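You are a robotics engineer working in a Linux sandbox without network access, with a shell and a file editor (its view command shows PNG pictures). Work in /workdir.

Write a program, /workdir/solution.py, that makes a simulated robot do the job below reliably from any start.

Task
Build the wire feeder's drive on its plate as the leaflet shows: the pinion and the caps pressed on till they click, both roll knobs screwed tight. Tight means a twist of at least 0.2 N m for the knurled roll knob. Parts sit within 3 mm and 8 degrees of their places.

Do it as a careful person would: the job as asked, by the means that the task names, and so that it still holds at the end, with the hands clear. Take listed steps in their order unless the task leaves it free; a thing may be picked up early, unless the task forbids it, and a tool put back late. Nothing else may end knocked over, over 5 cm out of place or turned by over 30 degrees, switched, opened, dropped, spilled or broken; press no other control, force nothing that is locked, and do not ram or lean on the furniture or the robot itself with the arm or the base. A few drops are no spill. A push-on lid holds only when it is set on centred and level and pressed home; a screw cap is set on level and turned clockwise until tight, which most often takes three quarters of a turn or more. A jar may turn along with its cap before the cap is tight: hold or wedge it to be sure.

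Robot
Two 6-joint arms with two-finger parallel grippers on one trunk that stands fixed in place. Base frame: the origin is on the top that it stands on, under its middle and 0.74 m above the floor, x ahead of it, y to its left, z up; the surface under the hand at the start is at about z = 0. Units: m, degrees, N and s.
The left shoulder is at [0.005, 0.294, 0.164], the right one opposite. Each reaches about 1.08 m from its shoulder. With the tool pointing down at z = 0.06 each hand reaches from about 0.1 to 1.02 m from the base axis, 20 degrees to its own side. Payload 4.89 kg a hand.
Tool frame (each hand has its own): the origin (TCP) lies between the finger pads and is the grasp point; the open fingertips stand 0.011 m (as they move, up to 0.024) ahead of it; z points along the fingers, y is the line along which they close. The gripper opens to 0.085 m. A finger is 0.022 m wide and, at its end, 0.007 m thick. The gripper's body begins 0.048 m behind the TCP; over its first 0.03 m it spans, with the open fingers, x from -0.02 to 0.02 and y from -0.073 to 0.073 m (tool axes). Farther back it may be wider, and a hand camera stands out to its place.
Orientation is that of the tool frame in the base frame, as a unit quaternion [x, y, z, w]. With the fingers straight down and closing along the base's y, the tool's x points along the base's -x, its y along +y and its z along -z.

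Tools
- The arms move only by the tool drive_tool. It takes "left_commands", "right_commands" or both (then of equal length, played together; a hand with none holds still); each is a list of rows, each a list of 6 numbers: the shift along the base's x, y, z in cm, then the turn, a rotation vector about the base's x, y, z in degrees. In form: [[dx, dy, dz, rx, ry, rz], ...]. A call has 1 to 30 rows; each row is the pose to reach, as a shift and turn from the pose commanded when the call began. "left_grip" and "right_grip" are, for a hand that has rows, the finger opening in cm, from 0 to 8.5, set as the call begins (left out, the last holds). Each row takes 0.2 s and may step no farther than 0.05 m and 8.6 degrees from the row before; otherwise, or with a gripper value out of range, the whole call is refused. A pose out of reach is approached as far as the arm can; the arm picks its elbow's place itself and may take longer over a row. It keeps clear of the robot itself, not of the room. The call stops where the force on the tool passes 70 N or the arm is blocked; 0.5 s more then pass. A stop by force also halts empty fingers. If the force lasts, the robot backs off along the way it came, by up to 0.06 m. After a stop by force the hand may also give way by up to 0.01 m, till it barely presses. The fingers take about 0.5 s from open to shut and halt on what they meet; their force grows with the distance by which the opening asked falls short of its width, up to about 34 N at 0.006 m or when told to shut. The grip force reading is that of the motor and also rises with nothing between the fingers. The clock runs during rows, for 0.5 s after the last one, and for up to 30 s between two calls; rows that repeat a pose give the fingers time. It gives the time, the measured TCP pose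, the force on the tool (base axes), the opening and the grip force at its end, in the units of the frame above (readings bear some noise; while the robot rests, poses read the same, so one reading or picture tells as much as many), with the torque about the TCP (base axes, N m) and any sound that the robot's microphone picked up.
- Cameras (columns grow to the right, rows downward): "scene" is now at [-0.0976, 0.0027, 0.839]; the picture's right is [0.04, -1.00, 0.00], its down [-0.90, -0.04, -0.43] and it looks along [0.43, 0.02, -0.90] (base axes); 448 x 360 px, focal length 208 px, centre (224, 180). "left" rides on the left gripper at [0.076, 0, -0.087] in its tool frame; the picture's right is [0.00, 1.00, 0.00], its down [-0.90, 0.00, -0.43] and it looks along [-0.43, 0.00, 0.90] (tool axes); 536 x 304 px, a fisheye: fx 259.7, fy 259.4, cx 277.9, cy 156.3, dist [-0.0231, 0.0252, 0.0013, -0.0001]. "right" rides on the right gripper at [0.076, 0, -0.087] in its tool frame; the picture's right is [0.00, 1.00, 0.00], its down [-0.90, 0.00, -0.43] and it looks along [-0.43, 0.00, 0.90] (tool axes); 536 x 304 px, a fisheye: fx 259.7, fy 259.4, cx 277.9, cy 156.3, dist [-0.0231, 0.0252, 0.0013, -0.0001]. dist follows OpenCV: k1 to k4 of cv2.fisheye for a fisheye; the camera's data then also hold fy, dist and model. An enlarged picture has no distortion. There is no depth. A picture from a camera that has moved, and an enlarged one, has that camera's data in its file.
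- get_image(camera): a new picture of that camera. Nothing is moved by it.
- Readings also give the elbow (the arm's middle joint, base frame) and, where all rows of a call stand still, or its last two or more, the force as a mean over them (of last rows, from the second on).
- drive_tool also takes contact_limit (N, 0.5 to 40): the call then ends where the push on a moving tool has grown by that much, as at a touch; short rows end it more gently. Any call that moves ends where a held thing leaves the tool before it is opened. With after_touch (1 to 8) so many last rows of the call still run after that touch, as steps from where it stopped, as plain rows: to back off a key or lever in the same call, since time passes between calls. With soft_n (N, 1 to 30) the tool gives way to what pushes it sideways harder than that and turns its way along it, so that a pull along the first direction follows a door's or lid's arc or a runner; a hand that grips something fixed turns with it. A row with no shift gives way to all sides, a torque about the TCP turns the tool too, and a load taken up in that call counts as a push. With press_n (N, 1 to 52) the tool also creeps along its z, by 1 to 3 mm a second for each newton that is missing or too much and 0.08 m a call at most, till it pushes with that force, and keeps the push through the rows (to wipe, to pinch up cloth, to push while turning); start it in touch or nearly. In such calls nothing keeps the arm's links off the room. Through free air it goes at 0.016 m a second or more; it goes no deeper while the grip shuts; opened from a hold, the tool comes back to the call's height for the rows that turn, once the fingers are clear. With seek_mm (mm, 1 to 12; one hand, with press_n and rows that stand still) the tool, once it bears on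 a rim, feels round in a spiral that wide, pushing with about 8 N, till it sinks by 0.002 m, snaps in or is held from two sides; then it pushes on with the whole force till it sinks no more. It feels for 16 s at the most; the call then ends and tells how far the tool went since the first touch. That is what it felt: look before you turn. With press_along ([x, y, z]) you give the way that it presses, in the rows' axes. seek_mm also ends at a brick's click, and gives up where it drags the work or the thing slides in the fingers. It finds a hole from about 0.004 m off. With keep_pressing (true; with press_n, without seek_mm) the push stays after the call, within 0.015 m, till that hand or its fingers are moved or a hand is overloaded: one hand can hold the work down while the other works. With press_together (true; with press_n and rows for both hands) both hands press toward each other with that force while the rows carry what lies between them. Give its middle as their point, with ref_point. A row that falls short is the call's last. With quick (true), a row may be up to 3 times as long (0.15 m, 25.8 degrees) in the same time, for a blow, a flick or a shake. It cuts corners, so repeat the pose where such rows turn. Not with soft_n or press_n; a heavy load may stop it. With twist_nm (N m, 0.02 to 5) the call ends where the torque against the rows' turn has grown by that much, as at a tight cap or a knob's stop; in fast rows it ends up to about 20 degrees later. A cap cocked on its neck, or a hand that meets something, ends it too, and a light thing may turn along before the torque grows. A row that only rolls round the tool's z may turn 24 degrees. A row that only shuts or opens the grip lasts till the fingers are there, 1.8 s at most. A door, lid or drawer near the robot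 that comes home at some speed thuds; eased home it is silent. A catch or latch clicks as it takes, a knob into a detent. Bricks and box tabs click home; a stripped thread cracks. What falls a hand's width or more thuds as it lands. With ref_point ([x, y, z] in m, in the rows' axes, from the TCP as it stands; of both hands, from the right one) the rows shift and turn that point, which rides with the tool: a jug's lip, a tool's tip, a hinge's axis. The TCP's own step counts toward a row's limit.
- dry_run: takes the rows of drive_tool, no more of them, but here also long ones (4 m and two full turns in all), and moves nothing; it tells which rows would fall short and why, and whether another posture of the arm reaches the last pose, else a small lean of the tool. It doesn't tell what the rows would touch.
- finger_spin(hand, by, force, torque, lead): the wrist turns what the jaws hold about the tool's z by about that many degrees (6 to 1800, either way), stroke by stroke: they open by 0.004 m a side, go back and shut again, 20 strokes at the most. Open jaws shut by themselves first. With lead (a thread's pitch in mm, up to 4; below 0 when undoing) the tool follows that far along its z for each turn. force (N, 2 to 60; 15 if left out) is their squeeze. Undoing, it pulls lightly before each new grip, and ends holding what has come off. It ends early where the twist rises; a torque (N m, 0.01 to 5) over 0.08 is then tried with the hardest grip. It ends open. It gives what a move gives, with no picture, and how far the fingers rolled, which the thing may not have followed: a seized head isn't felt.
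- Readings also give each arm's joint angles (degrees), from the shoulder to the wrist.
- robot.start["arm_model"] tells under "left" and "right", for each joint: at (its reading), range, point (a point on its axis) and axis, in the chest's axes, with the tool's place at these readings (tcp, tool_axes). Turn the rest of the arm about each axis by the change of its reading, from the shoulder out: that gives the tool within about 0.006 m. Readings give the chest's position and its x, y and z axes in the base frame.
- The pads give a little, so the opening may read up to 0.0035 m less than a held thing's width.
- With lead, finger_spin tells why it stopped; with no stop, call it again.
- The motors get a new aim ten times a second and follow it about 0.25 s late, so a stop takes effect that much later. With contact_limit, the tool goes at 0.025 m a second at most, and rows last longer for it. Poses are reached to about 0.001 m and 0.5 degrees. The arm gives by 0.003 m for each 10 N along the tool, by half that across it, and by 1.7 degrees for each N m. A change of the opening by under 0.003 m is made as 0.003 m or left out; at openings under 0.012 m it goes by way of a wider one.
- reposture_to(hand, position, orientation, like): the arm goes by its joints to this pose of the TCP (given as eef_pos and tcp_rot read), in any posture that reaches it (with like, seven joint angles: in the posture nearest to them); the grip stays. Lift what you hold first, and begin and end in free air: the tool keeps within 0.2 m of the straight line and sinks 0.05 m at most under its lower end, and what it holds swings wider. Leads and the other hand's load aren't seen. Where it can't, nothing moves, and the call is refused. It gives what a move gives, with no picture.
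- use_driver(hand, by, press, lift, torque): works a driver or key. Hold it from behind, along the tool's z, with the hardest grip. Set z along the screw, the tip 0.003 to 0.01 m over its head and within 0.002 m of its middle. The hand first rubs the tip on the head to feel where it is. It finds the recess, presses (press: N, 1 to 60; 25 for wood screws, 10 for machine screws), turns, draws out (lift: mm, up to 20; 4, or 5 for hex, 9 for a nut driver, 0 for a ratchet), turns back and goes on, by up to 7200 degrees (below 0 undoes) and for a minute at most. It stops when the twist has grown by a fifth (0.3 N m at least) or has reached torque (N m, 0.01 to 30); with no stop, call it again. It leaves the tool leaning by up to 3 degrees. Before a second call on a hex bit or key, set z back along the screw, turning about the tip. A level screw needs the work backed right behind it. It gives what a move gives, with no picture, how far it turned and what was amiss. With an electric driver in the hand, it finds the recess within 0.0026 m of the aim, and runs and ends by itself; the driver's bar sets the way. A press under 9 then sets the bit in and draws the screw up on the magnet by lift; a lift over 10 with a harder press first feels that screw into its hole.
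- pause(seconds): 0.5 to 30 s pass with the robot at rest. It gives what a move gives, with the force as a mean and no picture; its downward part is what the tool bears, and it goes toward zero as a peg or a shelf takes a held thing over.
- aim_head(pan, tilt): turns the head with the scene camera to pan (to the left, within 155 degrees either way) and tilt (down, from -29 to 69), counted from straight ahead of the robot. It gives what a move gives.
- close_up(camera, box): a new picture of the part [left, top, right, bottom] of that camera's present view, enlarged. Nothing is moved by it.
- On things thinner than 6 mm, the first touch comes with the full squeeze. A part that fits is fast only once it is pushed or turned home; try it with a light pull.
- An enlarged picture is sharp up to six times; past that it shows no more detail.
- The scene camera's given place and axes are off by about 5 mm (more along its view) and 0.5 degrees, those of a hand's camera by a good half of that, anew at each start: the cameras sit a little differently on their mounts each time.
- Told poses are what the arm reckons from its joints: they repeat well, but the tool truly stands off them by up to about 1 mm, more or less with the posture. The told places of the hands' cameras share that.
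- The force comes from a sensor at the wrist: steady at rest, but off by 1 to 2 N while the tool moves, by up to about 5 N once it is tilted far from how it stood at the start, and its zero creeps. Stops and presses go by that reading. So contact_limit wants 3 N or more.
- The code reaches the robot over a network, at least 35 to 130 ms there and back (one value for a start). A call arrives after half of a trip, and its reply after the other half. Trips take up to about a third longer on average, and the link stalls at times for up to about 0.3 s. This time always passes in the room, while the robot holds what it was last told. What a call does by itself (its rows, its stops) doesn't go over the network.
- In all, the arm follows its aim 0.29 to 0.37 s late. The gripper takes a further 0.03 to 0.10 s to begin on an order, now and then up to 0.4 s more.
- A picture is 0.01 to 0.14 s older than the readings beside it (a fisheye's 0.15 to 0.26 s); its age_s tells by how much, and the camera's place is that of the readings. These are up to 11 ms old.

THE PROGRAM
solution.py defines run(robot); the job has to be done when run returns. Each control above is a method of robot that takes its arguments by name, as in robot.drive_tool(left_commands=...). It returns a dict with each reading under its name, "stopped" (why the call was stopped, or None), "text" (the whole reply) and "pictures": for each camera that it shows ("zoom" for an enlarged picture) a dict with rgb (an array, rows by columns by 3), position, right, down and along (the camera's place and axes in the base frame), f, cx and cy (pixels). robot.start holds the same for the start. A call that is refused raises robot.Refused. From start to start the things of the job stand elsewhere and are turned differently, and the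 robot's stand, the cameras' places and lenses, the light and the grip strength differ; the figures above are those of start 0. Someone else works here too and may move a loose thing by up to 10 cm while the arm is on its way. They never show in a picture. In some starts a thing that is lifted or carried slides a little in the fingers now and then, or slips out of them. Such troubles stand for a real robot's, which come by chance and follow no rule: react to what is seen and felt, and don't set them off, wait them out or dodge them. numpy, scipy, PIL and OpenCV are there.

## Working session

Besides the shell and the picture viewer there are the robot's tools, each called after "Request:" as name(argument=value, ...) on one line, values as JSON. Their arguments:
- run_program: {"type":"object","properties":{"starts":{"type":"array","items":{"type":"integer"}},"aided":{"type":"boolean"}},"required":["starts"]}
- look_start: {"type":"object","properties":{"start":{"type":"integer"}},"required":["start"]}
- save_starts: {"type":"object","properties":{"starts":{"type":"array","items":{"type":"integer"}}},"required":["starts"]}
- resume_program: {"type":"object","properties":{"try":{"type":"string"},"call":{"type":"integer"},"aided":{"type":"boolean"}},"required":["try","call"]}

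Start 0 reads:
time_s: 0.0
left_eef_pos: [0.4648, 0.0964, 0.3574]
left_tcp_rot: [0.0, 1.0, 0.0, 0.0]
left_ft_force: [0.0, 0.0, 0.0]
left_ft_torque: [0.0, 0.0, 0.0]
left_gripper_width: 0.0853
left_gripper_force: 0.1
left_joint angles: [23.6, 1.2, 0.0, 87.3, 88.4, 90.0, 23.7]
left_elbow: [0.065, 0.4099, 0.5892]
right_eef_pos: [0.5267, -0.3464, 0.3645]
right_tcp_rot: [0.0, 1.0, 0.0, 0.0]
right_ft_force: [0.0, 0.0, 0.0]
right_ft_torque: [0.0, 0.0, 0.0]
right_gripper_width: 0.0853
right_gripper_force: 0.1
right_joint angles: [-7.5, -5.2, 0.0, 92.4, 87.2, 90.0, -7.5]
right_elbow: [0.0231, -0.4078, 0.5869]
chest position: [-0.0002, -0.0, 0.164]
chest axes: [[1.0, -0.0002, 0.0], [0.0002, 1.0, 0.0], [0.0, 0.0, 1.0]]
head pan, tilt: [2.5, 64.8]
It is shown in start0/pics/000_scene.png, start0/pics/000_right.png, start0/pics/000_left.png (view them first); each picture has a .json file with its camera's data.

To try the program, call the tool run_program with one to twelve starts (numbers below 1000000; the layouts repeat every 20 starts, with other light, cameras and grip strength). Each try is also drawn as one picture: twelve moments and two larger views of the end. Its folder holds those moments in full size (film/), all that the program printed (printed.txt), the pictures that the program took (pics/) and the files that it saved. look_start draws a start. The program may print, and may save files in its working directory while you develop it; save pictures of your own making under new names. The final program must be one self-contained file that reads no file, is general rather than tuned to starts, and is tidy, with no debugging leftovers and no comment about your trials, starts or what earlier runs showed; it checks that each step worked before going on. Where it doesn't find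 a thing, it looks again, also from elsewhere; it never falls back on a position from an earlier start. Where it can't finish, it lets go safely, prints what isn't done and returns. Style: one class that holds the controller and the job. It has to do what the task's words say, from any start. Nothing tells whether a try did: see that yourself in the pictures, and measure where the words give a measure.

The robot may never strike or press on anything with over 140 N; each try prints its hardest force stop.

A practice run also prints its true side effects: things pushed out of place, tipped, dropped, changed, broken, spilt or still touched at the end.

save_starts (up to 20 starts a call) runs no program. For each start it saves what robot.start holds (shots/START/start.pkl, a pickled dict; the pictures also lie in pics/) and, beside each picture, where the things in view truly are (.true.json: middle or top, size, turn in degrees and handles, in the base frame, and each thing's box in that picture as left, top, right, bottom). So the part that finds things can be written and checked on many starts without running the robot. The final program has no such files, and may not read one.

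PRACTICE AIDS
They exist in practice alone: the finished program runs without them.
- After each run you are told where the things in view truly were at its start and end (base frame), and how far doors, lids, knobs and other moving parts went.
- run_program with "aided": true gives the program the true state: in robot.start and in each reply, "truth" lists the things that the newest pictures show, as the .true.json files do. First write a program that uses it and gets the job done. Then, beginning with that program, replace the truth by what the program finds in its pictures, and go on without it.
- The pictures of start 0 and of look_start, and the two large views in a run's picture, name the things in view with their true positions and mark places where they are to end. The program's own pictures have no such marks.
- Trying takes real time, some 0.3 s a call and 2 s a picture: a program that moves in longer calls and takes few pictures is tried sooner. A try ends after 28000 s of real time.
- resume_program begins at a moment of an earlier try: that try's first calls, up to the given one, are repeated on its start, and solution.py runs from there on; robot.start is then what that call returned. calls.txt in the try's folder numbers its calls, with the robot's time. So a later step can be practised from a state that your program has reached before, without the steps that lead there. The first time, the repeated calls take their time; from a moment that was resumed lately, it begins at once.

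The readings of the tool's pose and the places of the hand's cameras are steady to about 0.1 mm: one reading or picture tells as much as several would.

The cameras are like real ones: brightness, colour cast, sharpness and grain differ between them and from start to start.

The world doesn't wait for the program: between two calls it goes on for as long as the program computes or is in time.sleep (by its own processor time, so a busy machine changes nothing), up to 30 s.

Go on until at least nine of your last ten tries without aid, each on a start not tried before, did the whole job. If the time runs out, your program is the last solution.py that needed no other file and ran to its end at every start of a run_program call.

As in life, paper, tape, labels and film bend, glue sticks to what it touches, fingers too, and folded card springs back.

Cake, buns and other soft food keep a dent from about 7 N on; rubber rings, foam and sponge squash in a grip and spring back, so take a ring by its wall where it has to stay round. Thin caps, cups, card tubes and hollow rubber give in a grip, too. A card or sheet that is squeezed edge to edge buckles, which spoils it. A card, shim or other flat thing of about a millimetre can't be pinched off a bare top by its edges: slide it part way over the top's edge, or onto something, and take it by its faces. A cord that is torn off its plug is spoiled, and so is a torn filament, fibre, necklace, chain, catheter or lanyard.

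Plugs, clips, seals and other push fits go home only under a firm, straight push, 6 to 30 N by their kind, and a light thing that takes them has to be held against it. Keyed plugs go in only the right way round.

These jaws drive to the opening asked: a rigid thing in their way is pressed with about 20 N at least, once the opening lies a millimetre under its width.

```bash
cd /workdir; ls -laR . | head -50; cat start0/pics/*.json; nproc; free -g; python3 -V; python3 -c "import cv2, numpy, scipy; print(cv2.__version__, numpy.__version__, scipy.__version__)"
```

```text
.:
total 16
drwxr-xr-x  4 agent agent 4096 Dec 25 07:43 .
drwxr-xr-x 22 root  root  4096 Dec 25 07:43 ..
drwxr-xr-x  2 agent agent 4096 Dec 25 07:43 pics
drwxr-xr-x  3 agent agent 4096 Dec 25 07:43 start0

./pics:
total 8
drwxr-xr-x 2 agent agent 4096 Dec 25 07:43 .
drwxr-xr-x 4 agent agent 4096 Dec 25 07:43 ..

./start0:
total 12
drwxr-xr-x 3 agent agent 4096 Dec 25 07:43 .
drwxr-xr-x 4 agent agent 4096 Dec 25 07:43 ..
drwxr-xr-x 2 agent agent 4096 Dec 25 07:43 pics

./start0/pics:
total 788
drwxr-xr-x 2 agent agent   4096 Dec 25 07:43 .
drwxr-xr-x 3 agent agent   4096 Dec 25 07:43 ..
-rw-r--r-- 1 agent agent    270 Jan  1  1970 000_left.json
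-rw-r--r-- 1 agent agent 273320 Jan  1  1970 000_left.png
-rw-r--r-- 1 agent agent    274 Jan  1  1970 000_right.json
-rw-r--r-- 1 agent agent 236388 Jan  1  1970 000_right.png
-rw-r--r-- 1 agent agent    197 Jan  1  1970 000_scene.json
-rw-r--r-- 1 agent agent 273161 Jan  1  1970 000_scene.png
{"position": [0.3882, 0.0955, 0.4442], "right": [-0.0003, 1.0, 0.0001], "down": [0.903, 0.0002, 0.4298], "along": [0.4298, 0.0002, -0.903], "f": 259.7, "cx": 277.9, "cy": 156.3, "fy": 259.4, "dist": [-0.0231, 0.0252, 0.0013, -0.0001], "model": "fisheye", "age_s": 0.197}{"position": [0.4499, -0.3455, 0.4517], "right": [-0.0003, 1.0, 0.0008], "down": [0.9027, -0.0001, 0.4303], "along": [0.4303, 0.0009, -0.9027], "f": 259.7, "cx": 277.9, "cy": 156.3, "fy": 259.4, "dist": [-0.0231, 0.0252, 0.0013, -0.0001], "model": "fisheye", "age_s": 0.196}{"position": [-0.0976, 0.0027, 0.839], "right": [0.043, -0.9991, 0.0], "down": [-0.9041, -0.0389, -0.4257], "along": [0.4253, 0.0183, -0.9049], "f": 208.1, "cx": 224.0, "cy": 180.0, "age_s": 0.018}2
               total        used        free      shared  buff/cache   available
Mem:               3           0           3           0           0           3
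Swap:              0           0           0
Python 3.13.15
4.12.0 2.3.5 1.16.1
```

View /workdir/start0/pics/000_scene.png

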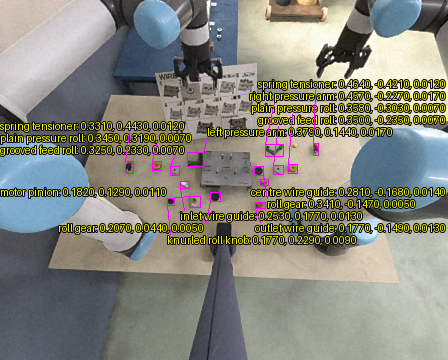

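View /workdir/start0/pics/000_right.png

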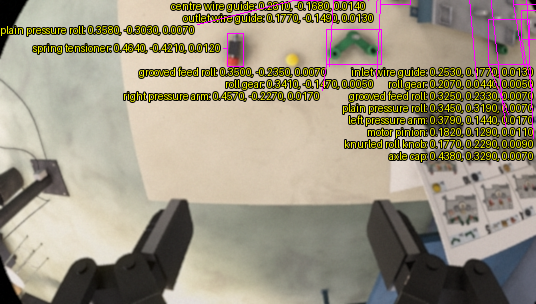

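View /workdir/start0/pics/000_left.png

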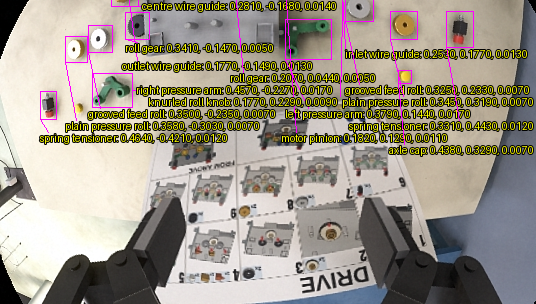

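Request:
save_starts(starts=[0,1,2,3,4,5,6,7,8,9,10,11,12,13,14,15,16,17,18,19])

```text
shots/0: start.pkl, pics/000_scene.true.json, pics/000_right.true.json, pics/000_left.true.json
shots/1: start.pkl, pics/000_scene.true.json, pics/000_right.true.json, pics/000_left.true.json
shots/2: start.pkl, pics/000_scene.true.json, pics/000_right.true.json, pics/000_left.true.json
shots/3: start.pkl, pics/000_scene.true.json, pics/000_right.true.json, pics/000_left.true.json
shots/4: start.pkl, pics/000_scene.true.json, pics/000_right.true.json, pics/000_left.true.json
shots/5: start.pkl, pics/000_scene.true.json, pics/000_right.true.json, pics/000_left.true.json
shots/6: start.pkl, pics/000_scene.true.json, pics/000_right.true.json, pics/000_left.true.json
shots/7: start.pkl, pics/000_scene.true.json, pics/000_right.true.json, pics/000_left.true.json
shots/8: start.pkl, pics/000_scene.true.json, pics/000_right.true.json, pics/000_left.true.json
shots/9: start.pkl, pics/000_scene.true.json, pics/000_right.true.json, pics/000_left.true.json
shots/10: start.pkl, pics/000_scene.true.json, pics/000_right.true.json, pics/000_left.true.json
shots/11: start.pkl, pics/000_scene.true.json, pics/000_right.true.json, pics/000_left.true.json
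shots/12: start.pkl, pics/000_scene.true.json, pics/000_right.true.json, pics/000_left.true.json
shots/13: start.pkl, pics/000_scene.true.json, pics/000_right.true.json, pics/000_left.true.json
shots/14: start.pkl, pics/000_scene.true.json, pics/000_right.true.json, pics/000_left.true.json
shots/15: start.pkl, pics/000_scene.true.json, pics/000_right.true.json, pics/000_left.true.json
shots/16: start.pkl, pics/000_scene.true.json, pics/000_right.true.json, pics/000_left.true.json
shots/17: start.pkl, pics/000_scene.true.json, pics/000_right.true.json, pics/000_left.true.json
shots/18: start.pkl, pics/000_scene.true.json, pics/000_right.true.json, pics/000_left.true.json
shots/19: start.pkl, pics/000_scene.true.json, pics/000_right.true.json, pics/000_left.true.json
```

Request:
look_start(start=1)

```text
time_s: 0.0
left_eef_pos: [0.5103, 0.2338, 0.3778]
left_tcp_rot: [0.0, 1.0, 0.0, 0.0]
left_ft_force: [0.0, 0.0, 0.0]
left_ft_torque: [0.0, 0.0, 0.0]
left_gripper_width: 0.0853
left_gripper_force: 0.1
left_joint angles: [6.5, -3.0, 0.0, 88.4, 85.3, 90.0, 6.5]
left_elbow: [0.037, 0.416, 0.588]
right_eef_pos: [0.5863, -0.3476, 0.3403]
right_tcp_rot: [0.0, 1.0, 0.0, 0.0]
right_ft_force: [0.0, 0.0, 0.0]
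right_ft_torque: [0.0, 0.0, 0.0]
right_gripper_width: 0.0853
right_gripper_force: 0.1
right_joint angles: [-6.8, 3.0, 0.0, 87.9, 90.9, 90.0, -6.8]
right_elbow: [0.0829, -0.4161, 0.5882]
chest position: [-0.0002, -0.0001, 0.1641]
chest axes: [[1.0, -0.0002, 0.0], [0.0002, 1.0, 0.0], [0.0, 0.0, 1.0]]
head pan, tilt: [3.9, 60.3]
pictures: runs/002_start1/pics/000_scene.png, runs/002_start1/pics/000_right.png, runs/002_start1/pics/000_left.png
```

```bash
cd /workdir; ls -R shots/0 runs; cat shots/0/pics/000_scene.true.json; echo; python3 -c "
import pickle
d=pickle.load(open('shots/0/start.pkl','rb'))
for k,v in d.items():
    if k!='pictures': print(k, v)
print({k:{a:(b if a!='rgb' else b.shape) for a,b in v.items()} for k,v in d['pictures'].items()})
"
```

```text
runs:
002_start1

runs/002_start1:
pics

runs/002_start1/pics:
000_left.json
000_left.png
000_right.json
000_right.png
000_scene.json
000_scene.png

shots/0:
pics
start.pkl

shots/0/pics:
000_left.json
000_left.png
000_left.true.json
000_right.json
000_right.png
000_right.true.json
000_scene.json
000_scene.png
000_scene.true.json
{"time_s": 0.0, "things": [{"name": "centre wire guide", "centre": [0.281, -0.168, 0.014], "size": [0.028, 0.012, 0.027], "yaw": -69.0, "tilt": 0, "foot_top_z": [0.0, 0.027], "box": [260, 179, 268, 185]}, {"name": "inlet wire guide", "centre": [0.253, 0.177, 0.013], "size": [0.037, 0.016, 0.026], "yaw": -120.0, "tilt": 0, "foot_top_z": [0.0, 0.026], "box": [180, 181, 189, 188]}, {"name": "outlet wire guide", "centre": [0.177, -0.149, 0.013], "size": [0.037, 0.016, 0.026], "yaw": -67.0, "tilt": 0, "foot_top_z": [0.0, 0.026], "box": [255, 202, 265, 208]}, {"name": "roll gear", "centre": [0.207, 0.044, 0.005], "size": [0.039, 0.039, 0.01], "yaw": -103.0, "tilt": 0, "foot_top_z": [0.0, 0.01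], "box": [210, 192, 220, 201]}, {"name": "grooved feed roll", "centre": [0.325, 0.233, 0.007], "size": [0.039, 0.039, 0.014], "yaw": -78.0, "tilt": 0, "foot_top_z": [0.0, 0.014], "box": [170, 166, 179, 175]}, {"name": "plain pressure roll", "centre": [0.345, 0.319, 0.007], "size": [0.038, 0.038, 0.014], "yaw": -105.0, "tilt": 0, "foot_top_z": [0.0, 0.014], "box": [152, 161, 161, 170]}, {"name": "left pressure arm", "centre": [0.379, 0.144, 0.017], "size": [0.084, 0.054, 0.033], "yaw": -64.0, "tilt": 0, "foot_top_z": [0.0, 0.033], "box": [187, 152, 203, 166]}, {"name": "spring tensioner", "centre": [0.331, 0.443, 0.012], "size": [0.021, 0.056, 0.024], "yaw": -95.0, "tilt": 0, "foot_top_z": [0.0, 0.024], "box": [125, 161, 133, 173]}, {"name": "roll gear", "centre": [0.341, -0.147, 0.005], "size": [0.039, 0.039, 0.01], "yaw": -117.0, "tilt": 0, "foot_top_z": [0.0, 0.01], "box": [254, 166, 263, 175]}, {"name": "grooved feed roll", "centre": [0.35, -0.235, 0.007], "size": [0.039, 0.039, 0.014], "yaw": -75.0, "tilt": 0, "foot_top_z": [0.0, 0.014], "box": [273, 165, 283, 174]}, {"name": "plain pressure roll", "centre": [0.358, -0.303, 0.007], "size": [0.038, 0.038, 0.014], "yaw": -104.0, "tilt": 0, "foot_top_z": [0.0, 0.014], "box": [288, 164, 297, 173]}, {"name": "right pressure arm", "centre": [0.457, -0.227, 0.017], "size": [0.084, 0.054, 0.033], "yaw": -65.0, "tilt": 0, "foot_top_z": [0.0, 0.033], "box": [265, 144, 283, 156]}, {"name": "spring tensioner", "centre": [0.464, -0.421, 0.012], "size": [0.021, 0.056, 0.024], "yaw": -98.0, "tilt": 0, "foot_top_z": [0.0, 0.024], "box": [313, 143, 318, 155]}, {"name": "motor pinion", "centre": [0.182, 0.129, 0.011], "size": [0.046, 0.046, 0.022], "yaw": -85.0, "tilt": 0, "foot_top_z": [0.0, 0.022], "box": [189, 196, 200, 207]}, {"name":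 "knurled roll knob", "centre": [0.177, 0.229, 0.009], "size": [0.027, 0.027, 0.018], "yaw": -103.0, "tilt": 0, "foot_top_z": [0.0, 0.018], "box": [167, 198, 174, 205]}, {"name": "axle cap", "centre": [0.438, 0.329, 0.007], "size": [0.02, 0.02, 0.014], "yaw": -67.0, "tilt": 0, "foot_top_z": [0.0, 0.014]}]}
stopped None
text time_s: 0.0
left_eef_pos: [0.4648, 0.0964, 0.3574]
left_tcp_rot: [0.0, 1.0, 0.0, 0.0]
left_ft_force: [0.0, 0.0, 0.0]
left_ft_torque: [0.0, 0.0, 0.0]
left_gripper_width: 0.0853
left_gripper_force: 0.1
left_joint angles: [23.6, 1.2, 0.0, 87.3, 88.4, 90.0, 23.7]
left_elbow: [0.065, 0.4099, 0.5892]
right_eef_pos: [0.5267, -0.3464, 0.3645]
right_tcp_rot: [0.0, 1.0, 0.0, 0.0]
right_ft_force: [0.0, 0.0, 0.0]
right_ft_torque: [0.0, 0.0, 0.0]
right_gripper_width: 0.0853
right_gripper_force: 0.1
right_joint angles: [-7.5, -5.2, 0.0, 92.4, 87.2, 90.0, -7.5]
right_elbow: [0.0231, -0.4078, 0.5869]
chest position: [-0.0002, -0.0, 0.164]
chest axes: [[1.0, -0.0002, 0.0], [0.0002, 1.0, 0.0], [0.0, 0.0, 1.0]]
head pan, tilt: [2.5, 64.8]
time_s 0.0
left_eef_pos [0.4648, 0.0964, 0.3574]
left_tcp_rot [0.0, 1.0, 0.0, 0.0]
left_ft_force [0.0, 0.0, 0.0]
left_ft_torque [0.0, 0.0, 0.0]
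left_gripper_width 0.0853
left_gripper_force 0.1
left_joint angles [23.6, 1.2, 0.0, 87.3, 88.4, 90.0, 23.7]
left_elbow [0.065, 0.4099, 0.5892]
right_eef_pos [0.5267, -0.3464, 0.3645]
right_tcp_rot [0.0, 1.0, 0.0, 0.0]
right_ft_force [0.0, 0.0, 0.0]
right_ft_torque [0.0, 0.0, 0.0]
right_gripper_width 0.0853
right_gripper_force 0.1
right_joint angles [-7.5, -5.2, 0.0, 92.4, 87.2, 90.0, -7.5]
right_elbow [0.0231, -0.4078, 0.5869]
chest position [-0.0002, -0.0, 0.164]
chest axes [[1.0, -0.0002, 0.0], [0.0002, 1.0, 0.0], [0.0, 0.0, 1.0]]
head pan, tilt [2.5, 64.8]
arm_model {'left': {'at': [23.64, 1.17, 0.0, 87.29, 88.45, 89.99, 23.65], 'range': [[-170.0, 170.0], [-95.0, 112.0], [0.0, 0.0], [2.0, 164.0], [-66.0, 273.0], [-170.0, 170.0], [-175.0, 175.0]], 'point': [[0.06, 0.42, 0.0], [0.0047, 0.2936, 0.0], [0.0047, 0.2936, 0.0], [0.0651, 0.4101, 0.4249], [0.4241, 0.253, 0.4355], [0.3732, 0.1367, 0.4355], [0.4648, 0.0965, 0.3355]], 'axis': [[0.0, 0.0, -1.0], [0.401, 0.9161, 0.0], [0.0, 0.0, 0.0], [0.401, 0.9161, 0.0], [-0.401, -0.9161, 0.0], [0.9161, -0.401, -0.0002], [0.0002, 0.0001, 1.0]], 'slides': [False, False, False, False, False, False, False], 'tcp': [0.4647, 0.0965, 0.1934], 'tool_axes': [[-1.0, -0.0002, 0.0002], [-0.0002, 1.0, -0.0001], [-0.0002, -0.0001, -1.0]]}, 'right': {'at': [-7.49, -5.18, 0.0, 92.38, 87.23, 89.95, -7.5], 'range': [[-170.0, 170.0], [-95.0, 112.0], [0.0, 0.0], [2.0, 164.0], [-66.0, 273.0], [-170.0, 170.0], [-175.0, 175.0]], 'point': [[0.06, -0.42, 0.0], [0.078, -0.2832, 0.0], [0.078, -0.2832, 0.0], [0.0228, -0.4081, 0.4233], [0.411, -0.4591, 0.4425], [0.4276, -0.3332, 0.4425], [0.5268, -0.3462, 0.3426]], 'axis': [[0.0, 0.0, 1.0], [0.1304, 0.9915, 0.0], [0.0, 0.0, 0.0], [0.1304, 0.9915, 0.0], [-0.1304, -0.9915, 0.0], [-0.9915, 0.1304, -0.0006], [0.0007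, 0.0007, -1.0]], 'slides': [False, False, False, False, False, False, False], 'tcp': [0.5269, -0.3461, 0.2005], 'tool_axes': [[-1.0, 0.0, -0.0007], [0.0, 1.0, 0.0007], [0.0007, 0.0007, -1.0]]}}
{'scene': {'position': array([-0.0976,  0.0027,  0.839 ]), 'right': array([ 0.043 , -0.9991,  0.    ]), 'down': array([-0.9041, -0.0389, -0.4257]), 'along': array([ 0.4253,  0.0183, -0.9049]), 'f': 208.1, 'cx': 224.0, 'cy': 180.0, 'age_s': 0.018, 'rgb': (360, 448, 3)}, 'right': {'position': array([ 0.4499, -0.3455,  0.4517]), 'right': array([-3.e-04,  1.e+00,  8.e-04]), 'down': array([ 9.027e-01, -1.000e-04,  4.303e-01]), 'along': array([ 4.303e-01,  9.000e-04, -9.027e-01]), 'f': 259.7, 'cx': 277.9, 'cy': 156.3, 'fy': 259.4, 'dist': array([-0.0231,  0.0252,  0.0013, -0.0001]), 'model': 'fisheye', 'age_s': 0.196, 'rgb': (304, 536, 3)}, 'left': {'position': array([0.3882, 0.0955, 0.4442]), 'right': array([-3.e-04,  1.e+00,  1.e-04]), 'down': array([9.030e-01, 2.000e-04, 4.298e-01]), 'along': array([ 4.298e-01,  2.000e-04, -9.030e-01]), 'f': 259.7, 'cx': 277.9, 'cy': 156.3, 'fy': 259.4, 'dist': array([-0.0231,  0.0252,  0.0013, -0.0001]), 'model': 'fisheye', 'age_s': 0.197, 'rgb': (304, 536, 3)}}
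```

```bash
cd /workdir; mkdir -p tmp; python3 -c "
import cv2, numpy as np
ims=[cv2.resize(cv2.imread(f'shots/{i}/pics/000_scene.png')[40:300,50:410],None,fx=2,fy=2,interpolation=cv2.INTER_CUBIC) for i in range(6)]
cv2.imwrite('tmp/a.png',np.vstack([np.hstack(ims[i:i+2]) for i in (0,2,4)]))
"
```

```text
(no output)
```

View /workdir/tmp/a.png

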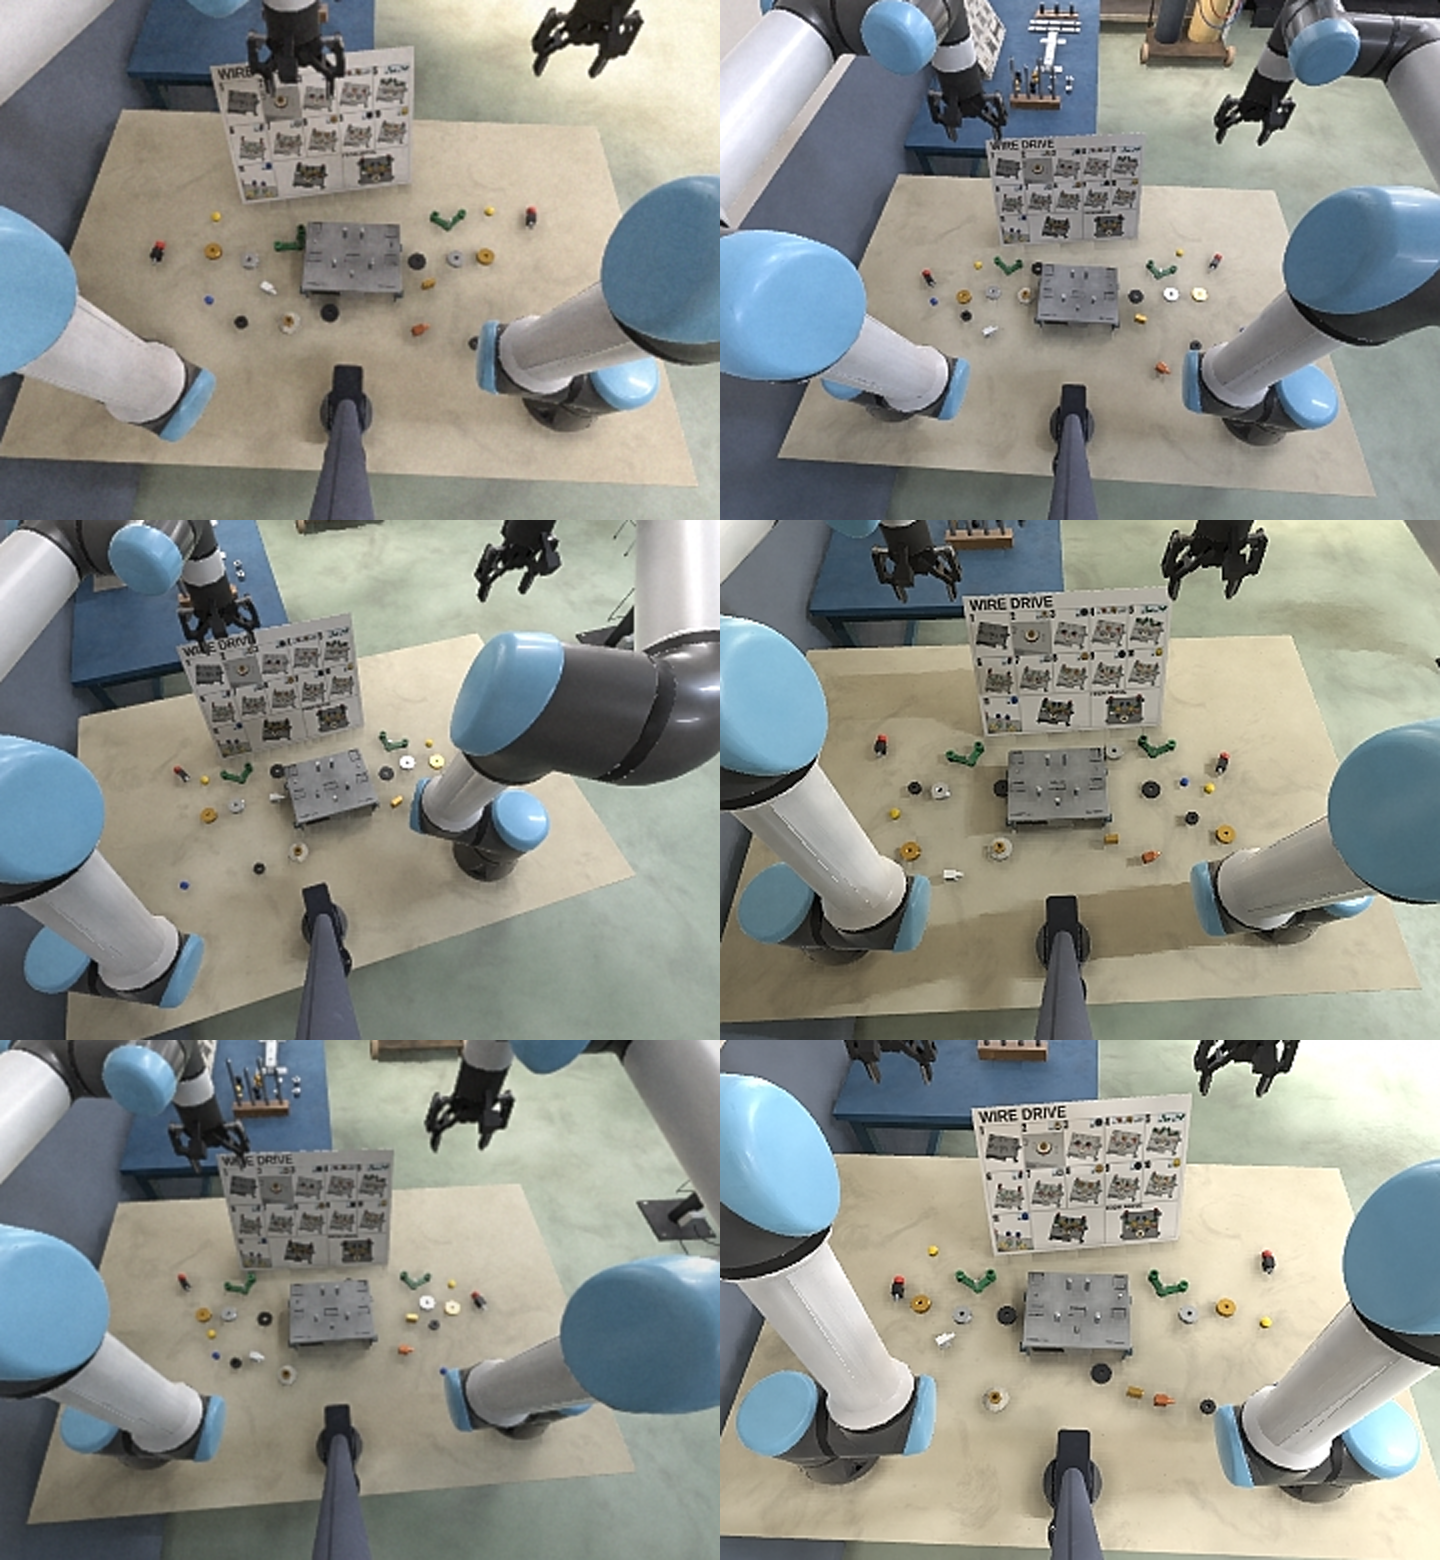

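```bash
cd /workdir; python3 - <<'E'
import json,glob
for s in range(20):
    seen={}
    for c in ('scene','left','right'):
        for t in json.load(open(f'shots/{s}/pics/000_{c}.true.json'))['things']:
            seen[(t['name'],tuple(t['centre']))]=t
    print(s,len(seen))
    if s<3:
        for k,t in sorted(seen.items()): print('   ',{a:b for a,b in t.items() if a!='box'})
E
cat > solution.py <<'E'
import numpy as np
def run(robot):
    r=robot.close_up(camera='scene',box=[150,55,260,145])
    print(r['text'])
    print(robot.start.get('truth'))
    r=robot.close_up(camera='scene',box=[185,135,265,200])
    print(r.keys(), {k:v for k,v in r['pictures']['zoom'].items() if k!='rgb'}, r['pictures']['zoom']['rgb'].shape)
    r=robot.get_image(camera='left')
    print(r.keys())
    r=robot.drive_tool(left_commands=[[0,1,0,0,0,0]])
    print(r['text'])
    print(r.keys(), r['pictures'].keys())
E
```

```text
0 16
    {'name': 'axle cap', 'centre': [0.438, 0.329, 0.007], 'size': [0.02, 0.02, 0.014], 'yaw': -67.0, 'tilt': 0, 'foot_top_z': [0.0, 0.014]}
    {'name': 'centre wire guide', 'centre': [0.281, -0.168, 0.014], 'size': [0.028, 0.012, 0.027], 'yaw': -69.0, 'tilt': 0, 'foot_top_z': [0.0, 0.027]}
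    {'name': 'grooved feed roll', 'centre': [0.325, 0.233, 0.007], 'size': [0.039, 0.039, 0.014], 'yaw': -78.0, 'tilt': 0, 'foot_top_z': [0.0, 0.014]}
    {'name': 'grooved feed roll', 'centre': [0.35, -0.235, 0.007], 'size': [0.039, 0.039, 0.014], 'yaw': -75.0, 'tilt': 0, 'foot_top_z': [0.0, 0.014]}
    {'name': 'inlet wire guide', 'centre': [0.253, 0.177, 0.013], 'size': [0.037, 0.016, 0.026], 'yaw': -120.0, 'tilt': 0, 'foot_top_z': [0.0, 0.026]}
    {'name': 'knurled roll knob', 'centre': [0.177, 0.229, 0.009], 'size': [0.027, 0.027, 0.018], 'yaw': -103.0, 'tilt': 0, 'foot_top_z': [0.0, 0.018]}
    {'name': 'left pressure arm', 'centre': [0.379, 0.144, 0.017], 'size': [0.084, 0.054, 0.033], 'yaw': -64.0, 'tilt': 0, 'foot_top_z': [0.0, 0.033]}
    {'name': 'motor pinion', 'centre': [0.182, 0.129, 0.011], 'size': [0.046, 0.046, 0.022], 'yaw': -85.0, 'tilt': 0, 'foot_top_z': [0.0, 0.022]}
    {'name': 'outlet wire guide', 'centre': [0.177, -0.149, 0.013], 'size': [0.037, 0.016, 0.026], 'yaw': -67.0, 'tilt': 0, 'foot_top_z': [0.0, 0.026]}
    {'name': 'plain pressure roll', 'centre': [0.345, 0.319, 0.007], 'size': [0.038, 0.038, 0.014], 'yaw': -105.0, 'tilt': 0, 'foot_top_z': [0.0, 0.014]}
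    {'name': 'plain pressure roll', 'centre': [0.358, -0.303, 0.007], 'size': [0.038, 0.038, 0.014], 'yaw': -104.0, 'tilt': 0, 'foot_top_z': [0.0, 0.014]}
    {'name': 'right pressure arm', 'centre': [0.457, -0.227, 0.017], 'size': [0.084, 0.054, 0.033], 'yaw': -65.0, 'tilt': 0, 'foot_top_z': [0.0, 0.033]}
    {'name': 'roll gear', 'centre': [0.207, 0.044, 0.005], 'size': [0.039, 0.039, 0.01], 'yaw': -103.0, 'tilt': 0, 'foot_top_z': [0.0, 0.01]}
    {'name': 'roll gear', 'centre': [0.341, -0.147, 0.005], 'size': [0.039, 0.039, 0.01], 'yaw': -117.0, 'tilt': 0, 'foot_top_z': [0.0, 0.01]}
    {'name': 'spring tensioner', 'centre': [0.331, 0.443, 0.012], 'size': [0.021, 0.056, 0.024], 'yaw': -95.0, 'tilt': 0, 'foot_top_z': [0.0, 0.024]}
    {'name': 'spring tensioner', 'centre': [0.464, -0.421, 0.012], 'size': [0.021, 0.056, 0.024], 'yaw': -98.0, 'tilt': 0, 'foot_top_z': [0.0, 0.024]}
1 16
    {'name': 'axle cap', 'centre': [0.419, 0.297, 0.007], 'size': [0.02, 0.02, 0.014], 'yaw': -95.0, 'tilt': 0, 'foot_top_z': [0.0, 0.014]}
    {'name': 'centre wire guide', 'centre': [0.273, -0.168, 0.014], 'size': [0.028, 0.012, 0.027], 'yaw': -107.0, 'tilt': 0, 'foot_top_z': [0.0, 0.027]}
    {'name': 'grooved feed roll', 'centre': [0.333, 0.238, 0.007], 'size': [0.039, 0.039, 0.014], 'yaw': -88.0, 'tilt': 0, 'foot_top_z': [0.0, 0.014]}
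    {'name': 'grooved feed roll', 'centre': [0.354, -0.257, 0.007], 'size': [0.039, 0.039, 0.014], 'yaw': -89.0, 'tilt': 0, 'foot_top_z': [0.0, 0.014]}
    {'name': 'inlet wire guide', 'centre': [0.217, 0.223, 0.013], 'size': [0.037, 0.016, 0.026], 'yaw': -60.0, 'tilt': 0, 'foot_top_z': [0.0, 0.026]}
    {'name': 'knurled roll knob', 'centre': [0.256, 0.297, 0.009], 'size': [0.027, 0.027, 0.018], 'yaw': -65.0, 'tilt': 0, 'foot_top_z': [0.0, 0.018]}
    {'name': 'left pressure arm', 'centre': [0.425, 0.212, 0.017], 'size': [0.084, 0.054, 0.033], 'yaw': -112.0, 'tilt': 0, 'foot_top_z': [0.0, 0.033]}
    {'name': 'motor pinion', 'centre': [0.328, 0.145, 0.011], 'size': [0.046, 0.046, 0.022], 'yaw': -59.0, 'tilt': 0, 'foot_top_z': [0.0, 0.022]}
    {'name': 'outlet wire guide', 'centre': [0.142, -0.219, 0.013], 'size': [0.037, 0.016, 0.026], 'yaw': -123.0, 'tilt': 0, 'foot_top_z': [0.0, 0.026]}
    {'name': 'plain pressure roll', 'centre': [0.315, 0.317, 0.007], 'size': [0.038, 0.038, 0.014], 'yaw': -95.0, 'tilt': 0, 'foot_top_z': [0.0, 0.014]}
    {'name': 'plain pressure roll', 'centre': [0.359, -0.336, 0.007], 'size': [0.038, 0.038, 0.014], 'yaw': -127.0, 'tilt': 0, 'foot_top_z': [0.0, 0.014]}
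    {'name': 'right pressure arm', 'centre': [0.435, -0.239, 0.017], 'size': [0.084, 0.054, 0.033], 'yaw': -84.0, 'tilt': 0, 'foot_top_z': [0.0, 0.033]}
    {'name': 'roll gear', 'centre': [0.345, -0.16, 0.005], 'size': [0.039, 0.039, 0.01], 'yaw': -100.0, 'tilt': 0, 'foot_top_z': [0.0, 0.01]}
    {'name': 'roll gear', 'centre': [0.42, 0.121, 0.005], 'size': [0.039, 0.039, 0.01], 'yaw': -68.0, 'tilt': 0, 'foot_top_z': [0.0, 0.01]}
    {'name': 'spring tensioner', 'centre': [0.363, 0.425, 0.012], 'size': [0.021, 0.056, 0.024], 'yaw': -54.0, 'tilt': 0, 'foot_top_z': [0.0, 0.024]}
    {'name': 'spring tensioner', 'centre': [0.466, -0.395, 0.012], 'size': [0.021, 0.056, 0.024], 'yaw': -121.0, 'tilt': 0, 'foot_top_z': [0.0, 0.024]}
2 16
    {'name': 'axle cap', 'centre': [0.452, 0.215, 0.007], 'size': [0.02, 0.02, 0.014], 'yaw': -106.0, 'tilt': 0, 'foot_top_z': [0.0, 0.014]}
    {'name': 'centre wire guide', 'centre': [0.243, -0.256, 0.014], 'size': [0.028, 0.012, 0.027], 'yaw': -71.0, 'tilt': 0, 'foot_top_z': [0.0, 0.027]}
    {'name': 'grooved feed roll', 'centre': [0.349, -0.327, 0.007], 'size': [0.039, 0.039, 0.014], 'yaw': -96.0, 'tilt': 0, 'foot_top_z': [0.0, 0.014]}
    {'name': 'grooved feed roll', 'centre': [0.353, 0.144, 0.007], 'size': [0.039, 0.039, 0.014], 'yaw': -119.0, 'tilt': 0, 'foot_top_z': [0.0, 0.014]}
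    {'name': 'inlet wire guide', 'centre': [0.342, 0.037, 0.013], 'size': [0.037, 0.016, 0.026], 'yaw': -101.0, 'tilt': 0, 'foot_top_z': [0.0, 0.026]}
    {'name': 'knurled roll knob', 'centre': [0.171, 0.117, 0.009], 'size': [0.027, 0.027, 0.018], 'yaw': -53.0, 'tilt': 0, 'foot_top_z': [0.0, 0.018]}
    {'name': 'left pressure arm', 'centre': [0.447, 0.128, 0.017], 'size': [0.084, 0.054, 0.033], 'yaw': -102.0, 'tilt': 0, 'foot_top_z': [0.0, 0.033]}
    {'name': 'motor pinion', 'centre': [0.186, 0.018, 0.011], 'size': [0.046, 0.046, 0.022], 'yaw': -77.0, 'tilt': 0, 'foot_top_z': [0.0, 0.022]}
    {'name': 'outlet wire guide', 'centre': [0.214, -0.39, 0.013], 'size': [0.037, 0.016, 0.026], 'yaw': -80.0, 'tilt': 0, 'foot_top_z': [0.0, 0.026]}
    {'name': 'plain pressure roll', 'centre': [0.331, -0.407, 0.007], 'size': [0.038, 0.038, 0.014], 'yaw': -56.0, 'tilt': 0, 'foot_top_z': [0.0, 0.014]}
    {'name': 'plain pressure roll', 'centre': [0.346, 0.216, 0.007], 'size': [0.038, 0.038, 0.014], 'yaw': -104.0, 'tilt': 0, 'foot_top_z': [0.0, 0.014]}
    {'name': 'right pressure arm', 'centre': [0.427, -0.315, 0.017], 'size': [0.084, 0.054, 0.033], 'yaw': -112.0, 'tilt': 0, 'foot_top_z': [0.0, 0.033]}
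    {'name': 'roll gear', 'centre': [0.337, -0.263, 0.005], 'size': [0.039, 0.039, 0.01], 'yaw': -99.0, 'tilt': 0, 'foot_top_z': [0.0, 0.01]}
    {'name': 'roll gear', 'centre': [0.427, 0.021, 0.005], 'size': [0.039, 0.039, 0.01], 'yaw': -106.0, 'tilt': 0, 'foot_top_z': [0.0, 0.01]}
    {'name': 'spring tensioner', 'centre': [0.357, -0.507, 0.012], 'size': [0.021, 0.056, 0.024], 'yaw': -124.0, 'tilt': 0, 'foot_top_z': [0.0, 0.024]}
    {'name': 'spring tensioner', 'centre': [0.484, 0.268, 0.012], 'size': [0.021, 0.056, 0.024], 'yaw': -59.0, 'tilt': 0, 'foot_top_z': [0.0, 0.024]}
3 16
4 16
5 16
6 16
7 16
8 16
9 16
10 16
11 16
12 16
13 16
14 16
15 16
16 16
17 16
18 16
19 16
```

Request:
run_program(starts=[5], aided=true)

```text
start 5: the program ran to its end; ended at 1 s after 4 calls; force stops 0; side effects: none; picture: runs/003_start5/film.png
truly, at the start (base frame, m): centre wire guide middle [0.168, -0.114, 0.014], turned -102.0 degrees; inlet wire guide middle [0.265, 0.26, 0.013], turned -52.0 degrees; outlet wire guide middle [0.154, -0.169, 0.013], turned -94.0 degrees; roll gear middle [0.328, 0.146, 0.005], turned -97.0 degrees; grooved feed roll middle [0.325, 0.238, 0.007], turned -102.0 degrees; plain pressure roll middle [0.348, 0.329, 0.007], turned -70.0 degrees; left pressure arm middle [0.411, 0.223, 0.017], turned -103.0 degrees; spring tensioner middle [0.378, 0.382, 0.012], turned -86.0 degrees; roll gear middle [0.208, -0.051, 0.005], turned -81.0 degrees; grooved feed roll middle [0.343, -0.232, 0.007], turned -86.0 degrees; plain pressure roll middle [0.362, -0.312, 0.007], turned -80.0 degrees; right pressure arm middle [0.413, -0.194, 0.017], turned -94.0 degrees; spring tensioner middle [0.475, -0.417, 0.012], turned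 -91.0 degrees; motor pinion middle [0.149, 0.15, 0.011], turned -69.0 degrees; knurled roll knob middle [0.17, 0.283, 0.009], turned -118.0 degrees; axle cap middle [0.482, 0.327, 0.007], turned -104.0 degrees
truly, at the end (base frame, m): centre wire guide middle [0.168, -0.114, 0.014], turned -102.0 degrees; inlet wire guide middle [0.265, 0.26, 0.013], turned -52.0 degrees; outlet wire guide middle [0.154, -0.169, 0.013], turned -94.0 degrees; roll gear middle [0.328, 0.146, 0.005], turned -97.0 degrees; grooved feed roll middle [0.325, 0.238, 0.007], turned -102.0 degrees; plain pressure roll middle [0.348, 0.329, 0.007], turned -70.0 degrees; left pressure arm middle [0.411, 0.223, 0.017], turned -103.0 degrees; spring tensioner middle [0.378, 0.382, 0.012], turned -86.0 degrees; roll gear middle [0.208, -0.051, 0.005], turned -81.0 degrees; grooved feed roll middle [0.343, -0.232, 0.007], turned -86.0 degrees; plain pressure roll middle [0.362, -0.312, 0.007], turned -80.0 degrees; right pressure arm middle [0.413, -0.194, 0.017], turned -94.0 degrees; spring tensioner middle [0.475, -0.417, 0.012], turned -91.0 degrees; motor pinion middle [0.149, 0.15, 0.011], turned -69.0 degrees; knurled roll knob middle [0.17, 0.283, 0.009], turned -118.0 degrees; axle cap middle [0.482, 0.327, 0.007], turned -104.0 degrees
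 'size': [0.038, 0.038, 0.014], 'yaw': -80.0, 'tilt': 0, 'foot_top_z': [0.0, 0.014]}, {'name': 'right pressure arm', 'centre': [0.413, -0.194, 0.017], 'size': [0.084, 0.054, 0.033], 'yaw': -94.0, 'tilt': 0, 'foot_top_z': [0.0, 0.033]}, {'name': 'spring tensioner', 'centre': [0.475, -0.417, 0.012], 'size': [0.021, 0.056, 0.024], 'yaw': -91.0, 'tilt': 0, 'foot_top_z': [0.0, 0.024]}, {'name': 'motor pinion', 'centre': [0.149, 0.15, 0.011], 'size': [0.046, 0.046, 0.022], 'yaw': -69.0, 'tilt': 0, 'foot_top_z': [0.0, 0.022]}, {'name': 'knurled roll knob', 'centre': [0.17, 0.283, 0.009], 'size': [0.027, 0.027, 0.018], 'yaw': -118.0, 'tilt': 0, 'foot_top_z': [0.0, 0.018]}, {'name': 'axle cap', 'centre': [0.482, 0.327, 0.007], 'size': [0.02, 0.02, 0.014], 'yaw': -104.0, 'tilt': 0, 'foot_top_z': [0.0, 0.014]}]
dict_keys(['stopped', 'text', '5.54 times; it has an f, cx and cy of its own', 'truth', 'pictures']) {'position': array([-0.0956,  0.0021,  0.8407]), 'right': array([ 0.0335, -0.9994,  0.    ]), 'down': array([-0.8929, -0.03  , -0.4492]), 'along': array([ 0.449 ,  0.0151, -0.8934]), 'f': 1238.9, 'cx': 218.5, 'cy': 249.2, 'age_s': 0.025} (360, 448, 3)
dict_keys(['stopped', 'text', 'taken', 'truth', 'pictures'])
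time_s: 1.1
left_eef_pos: [0.6523, 0.3422, 0.3092]
left_tcp_rot: [0.0, 1.0, -0.001, 0.0]
left_ft_force: [0.1, -0.8, 0.1]
left_ft_torque: [0.13, -0.01, 0.02]
left_gripper_width: 0.0853
left_gripper_force: 0.0
left_joint angles: [-5.5, 12.4, 0.0, 81.7, 94.1, 89.9, -5.5]
left_elbow: [0.1509, 0.4221, 0.579]
right_eef_pos: [0.5905, -0.2438, 0.3473]
right_tcp_rot: [0.0, 1.0, 0.0, 0.0]
right_ft_force: [0.0, 0.2, -0.1]
right_ft_torque: [-0.03, -0.01, 0.0]
right_gripper_width: 0.0853
right_gripper_force: 0.0
right_joint angles: [4.5, 6.8, 0.0, 82.7, 89.5, 90.0, 4.5]
right_elbow: [0.1099, -0.4089, 0.586]
left joints allow a turn about the tool's z of: [170.0, -180.0]
chest position: [-0.0002, -0.0, 0.1639]
chest axes: [[1.0, 0.0, 0.0], [0.0, 1.0, 0.0], [0.0, 0.0, 1.0]]
head pan, tilt: [1.9, 63.3]
dict_keys(['stopped', 'text', 'time_s', 'left_eef_pos', 'left_tcp_rot', 'left_ft_force', 'left_ft_torque', 'left_gripper_width', 'left_gripper_force', 'left_joint angles', 'left_elbow', 'right_eef_pos', 'right_tcp_rot', 'right_ft_force', 'right_ft_torque', 'right_gripper_width', 'right_gripper_force', 'right_joint angles', 'right_elbow', "left joints allow a turn about the tool's z of", 'chest position', 'chest axes', 'head pan, tilt', 'truth', 'pictures']) dict_keys([])
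```

```bash
cd /workdir; ls -R runs/003_start5; cat runs/003_start5/calls.txt; head -c 600 runs/003_start5/printed.txt; python3 -c "
import cv2,glob
f=sorted(glob.glob('runs/003_start5/pics/*zoom*.png'));print(f)
import numpy as np
cv2.imwrite('tmp/a.png',np.hstack([cv2.resize(cv2.imread(x),None,fx=2,fy=2,interpolation=cv2.INTER_CUBIC) for x in f]))"
```

```text
runs/003_start5:
calls.txt
film
film.png
pics
printed.txt
solution.py

runs/003_start5/film:
00_0s.png
01_0s.png
02_0s.png
03_0s.png
04_0s.png
05_0s.png
06_1s.png
07_1s.png
08_1s.png
09_1s.png
10_1s.png
11_1s.png

runs/003_start5/pics:
000_left.json
000_left.png
000_right.json
000_right.png
000_scene.json
000_scene.png
001_zoom.json
001_zoom.png
002_zoom.json
002_zoom.png
003_left.json
003_left.png
1 0.1 s close_up
2 0.1 s close_up
3 0.1 s get_image
4 1.1 s drive_tool
4.00 times; it has an f, cx and cy of its own
[{'name': 'centre wire guide', 'centre': [0.168, -0.114, 0.014], 'size': [0.028, 0.012, 0.027], 'yaw': -102.0, 'tilt': 0, 'foot_top_z': [0.0, 0.027]}, {'name': 'inlet wire guide', 'centre': [0.265, 0.26, 0.013], 'size': [0.037, 0.016, 0.026], 'yaw': -52.0, 'tilt': 0, 'foot_top_z': [0.0, 0.026]}, {'name': 'outlet wire guide', 'centre': [0.154, -0.169, 0.013], 'size': [0.037, 0.016, 0.026], 'yaw': -94.0, 'tilt': 0, 'foot_top_z': [0.0, 0.026]}, {'name': 'roll gear', 'centre': [0.328, 0.146, 0.005], 'size': [0.039, 0.039, 0.01], 'yaw': -97.0, 'tilt': 0['runs/003_start5/pics/001_zoom.png', 'runs/003_start5/pics/002_zoom.png']
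```

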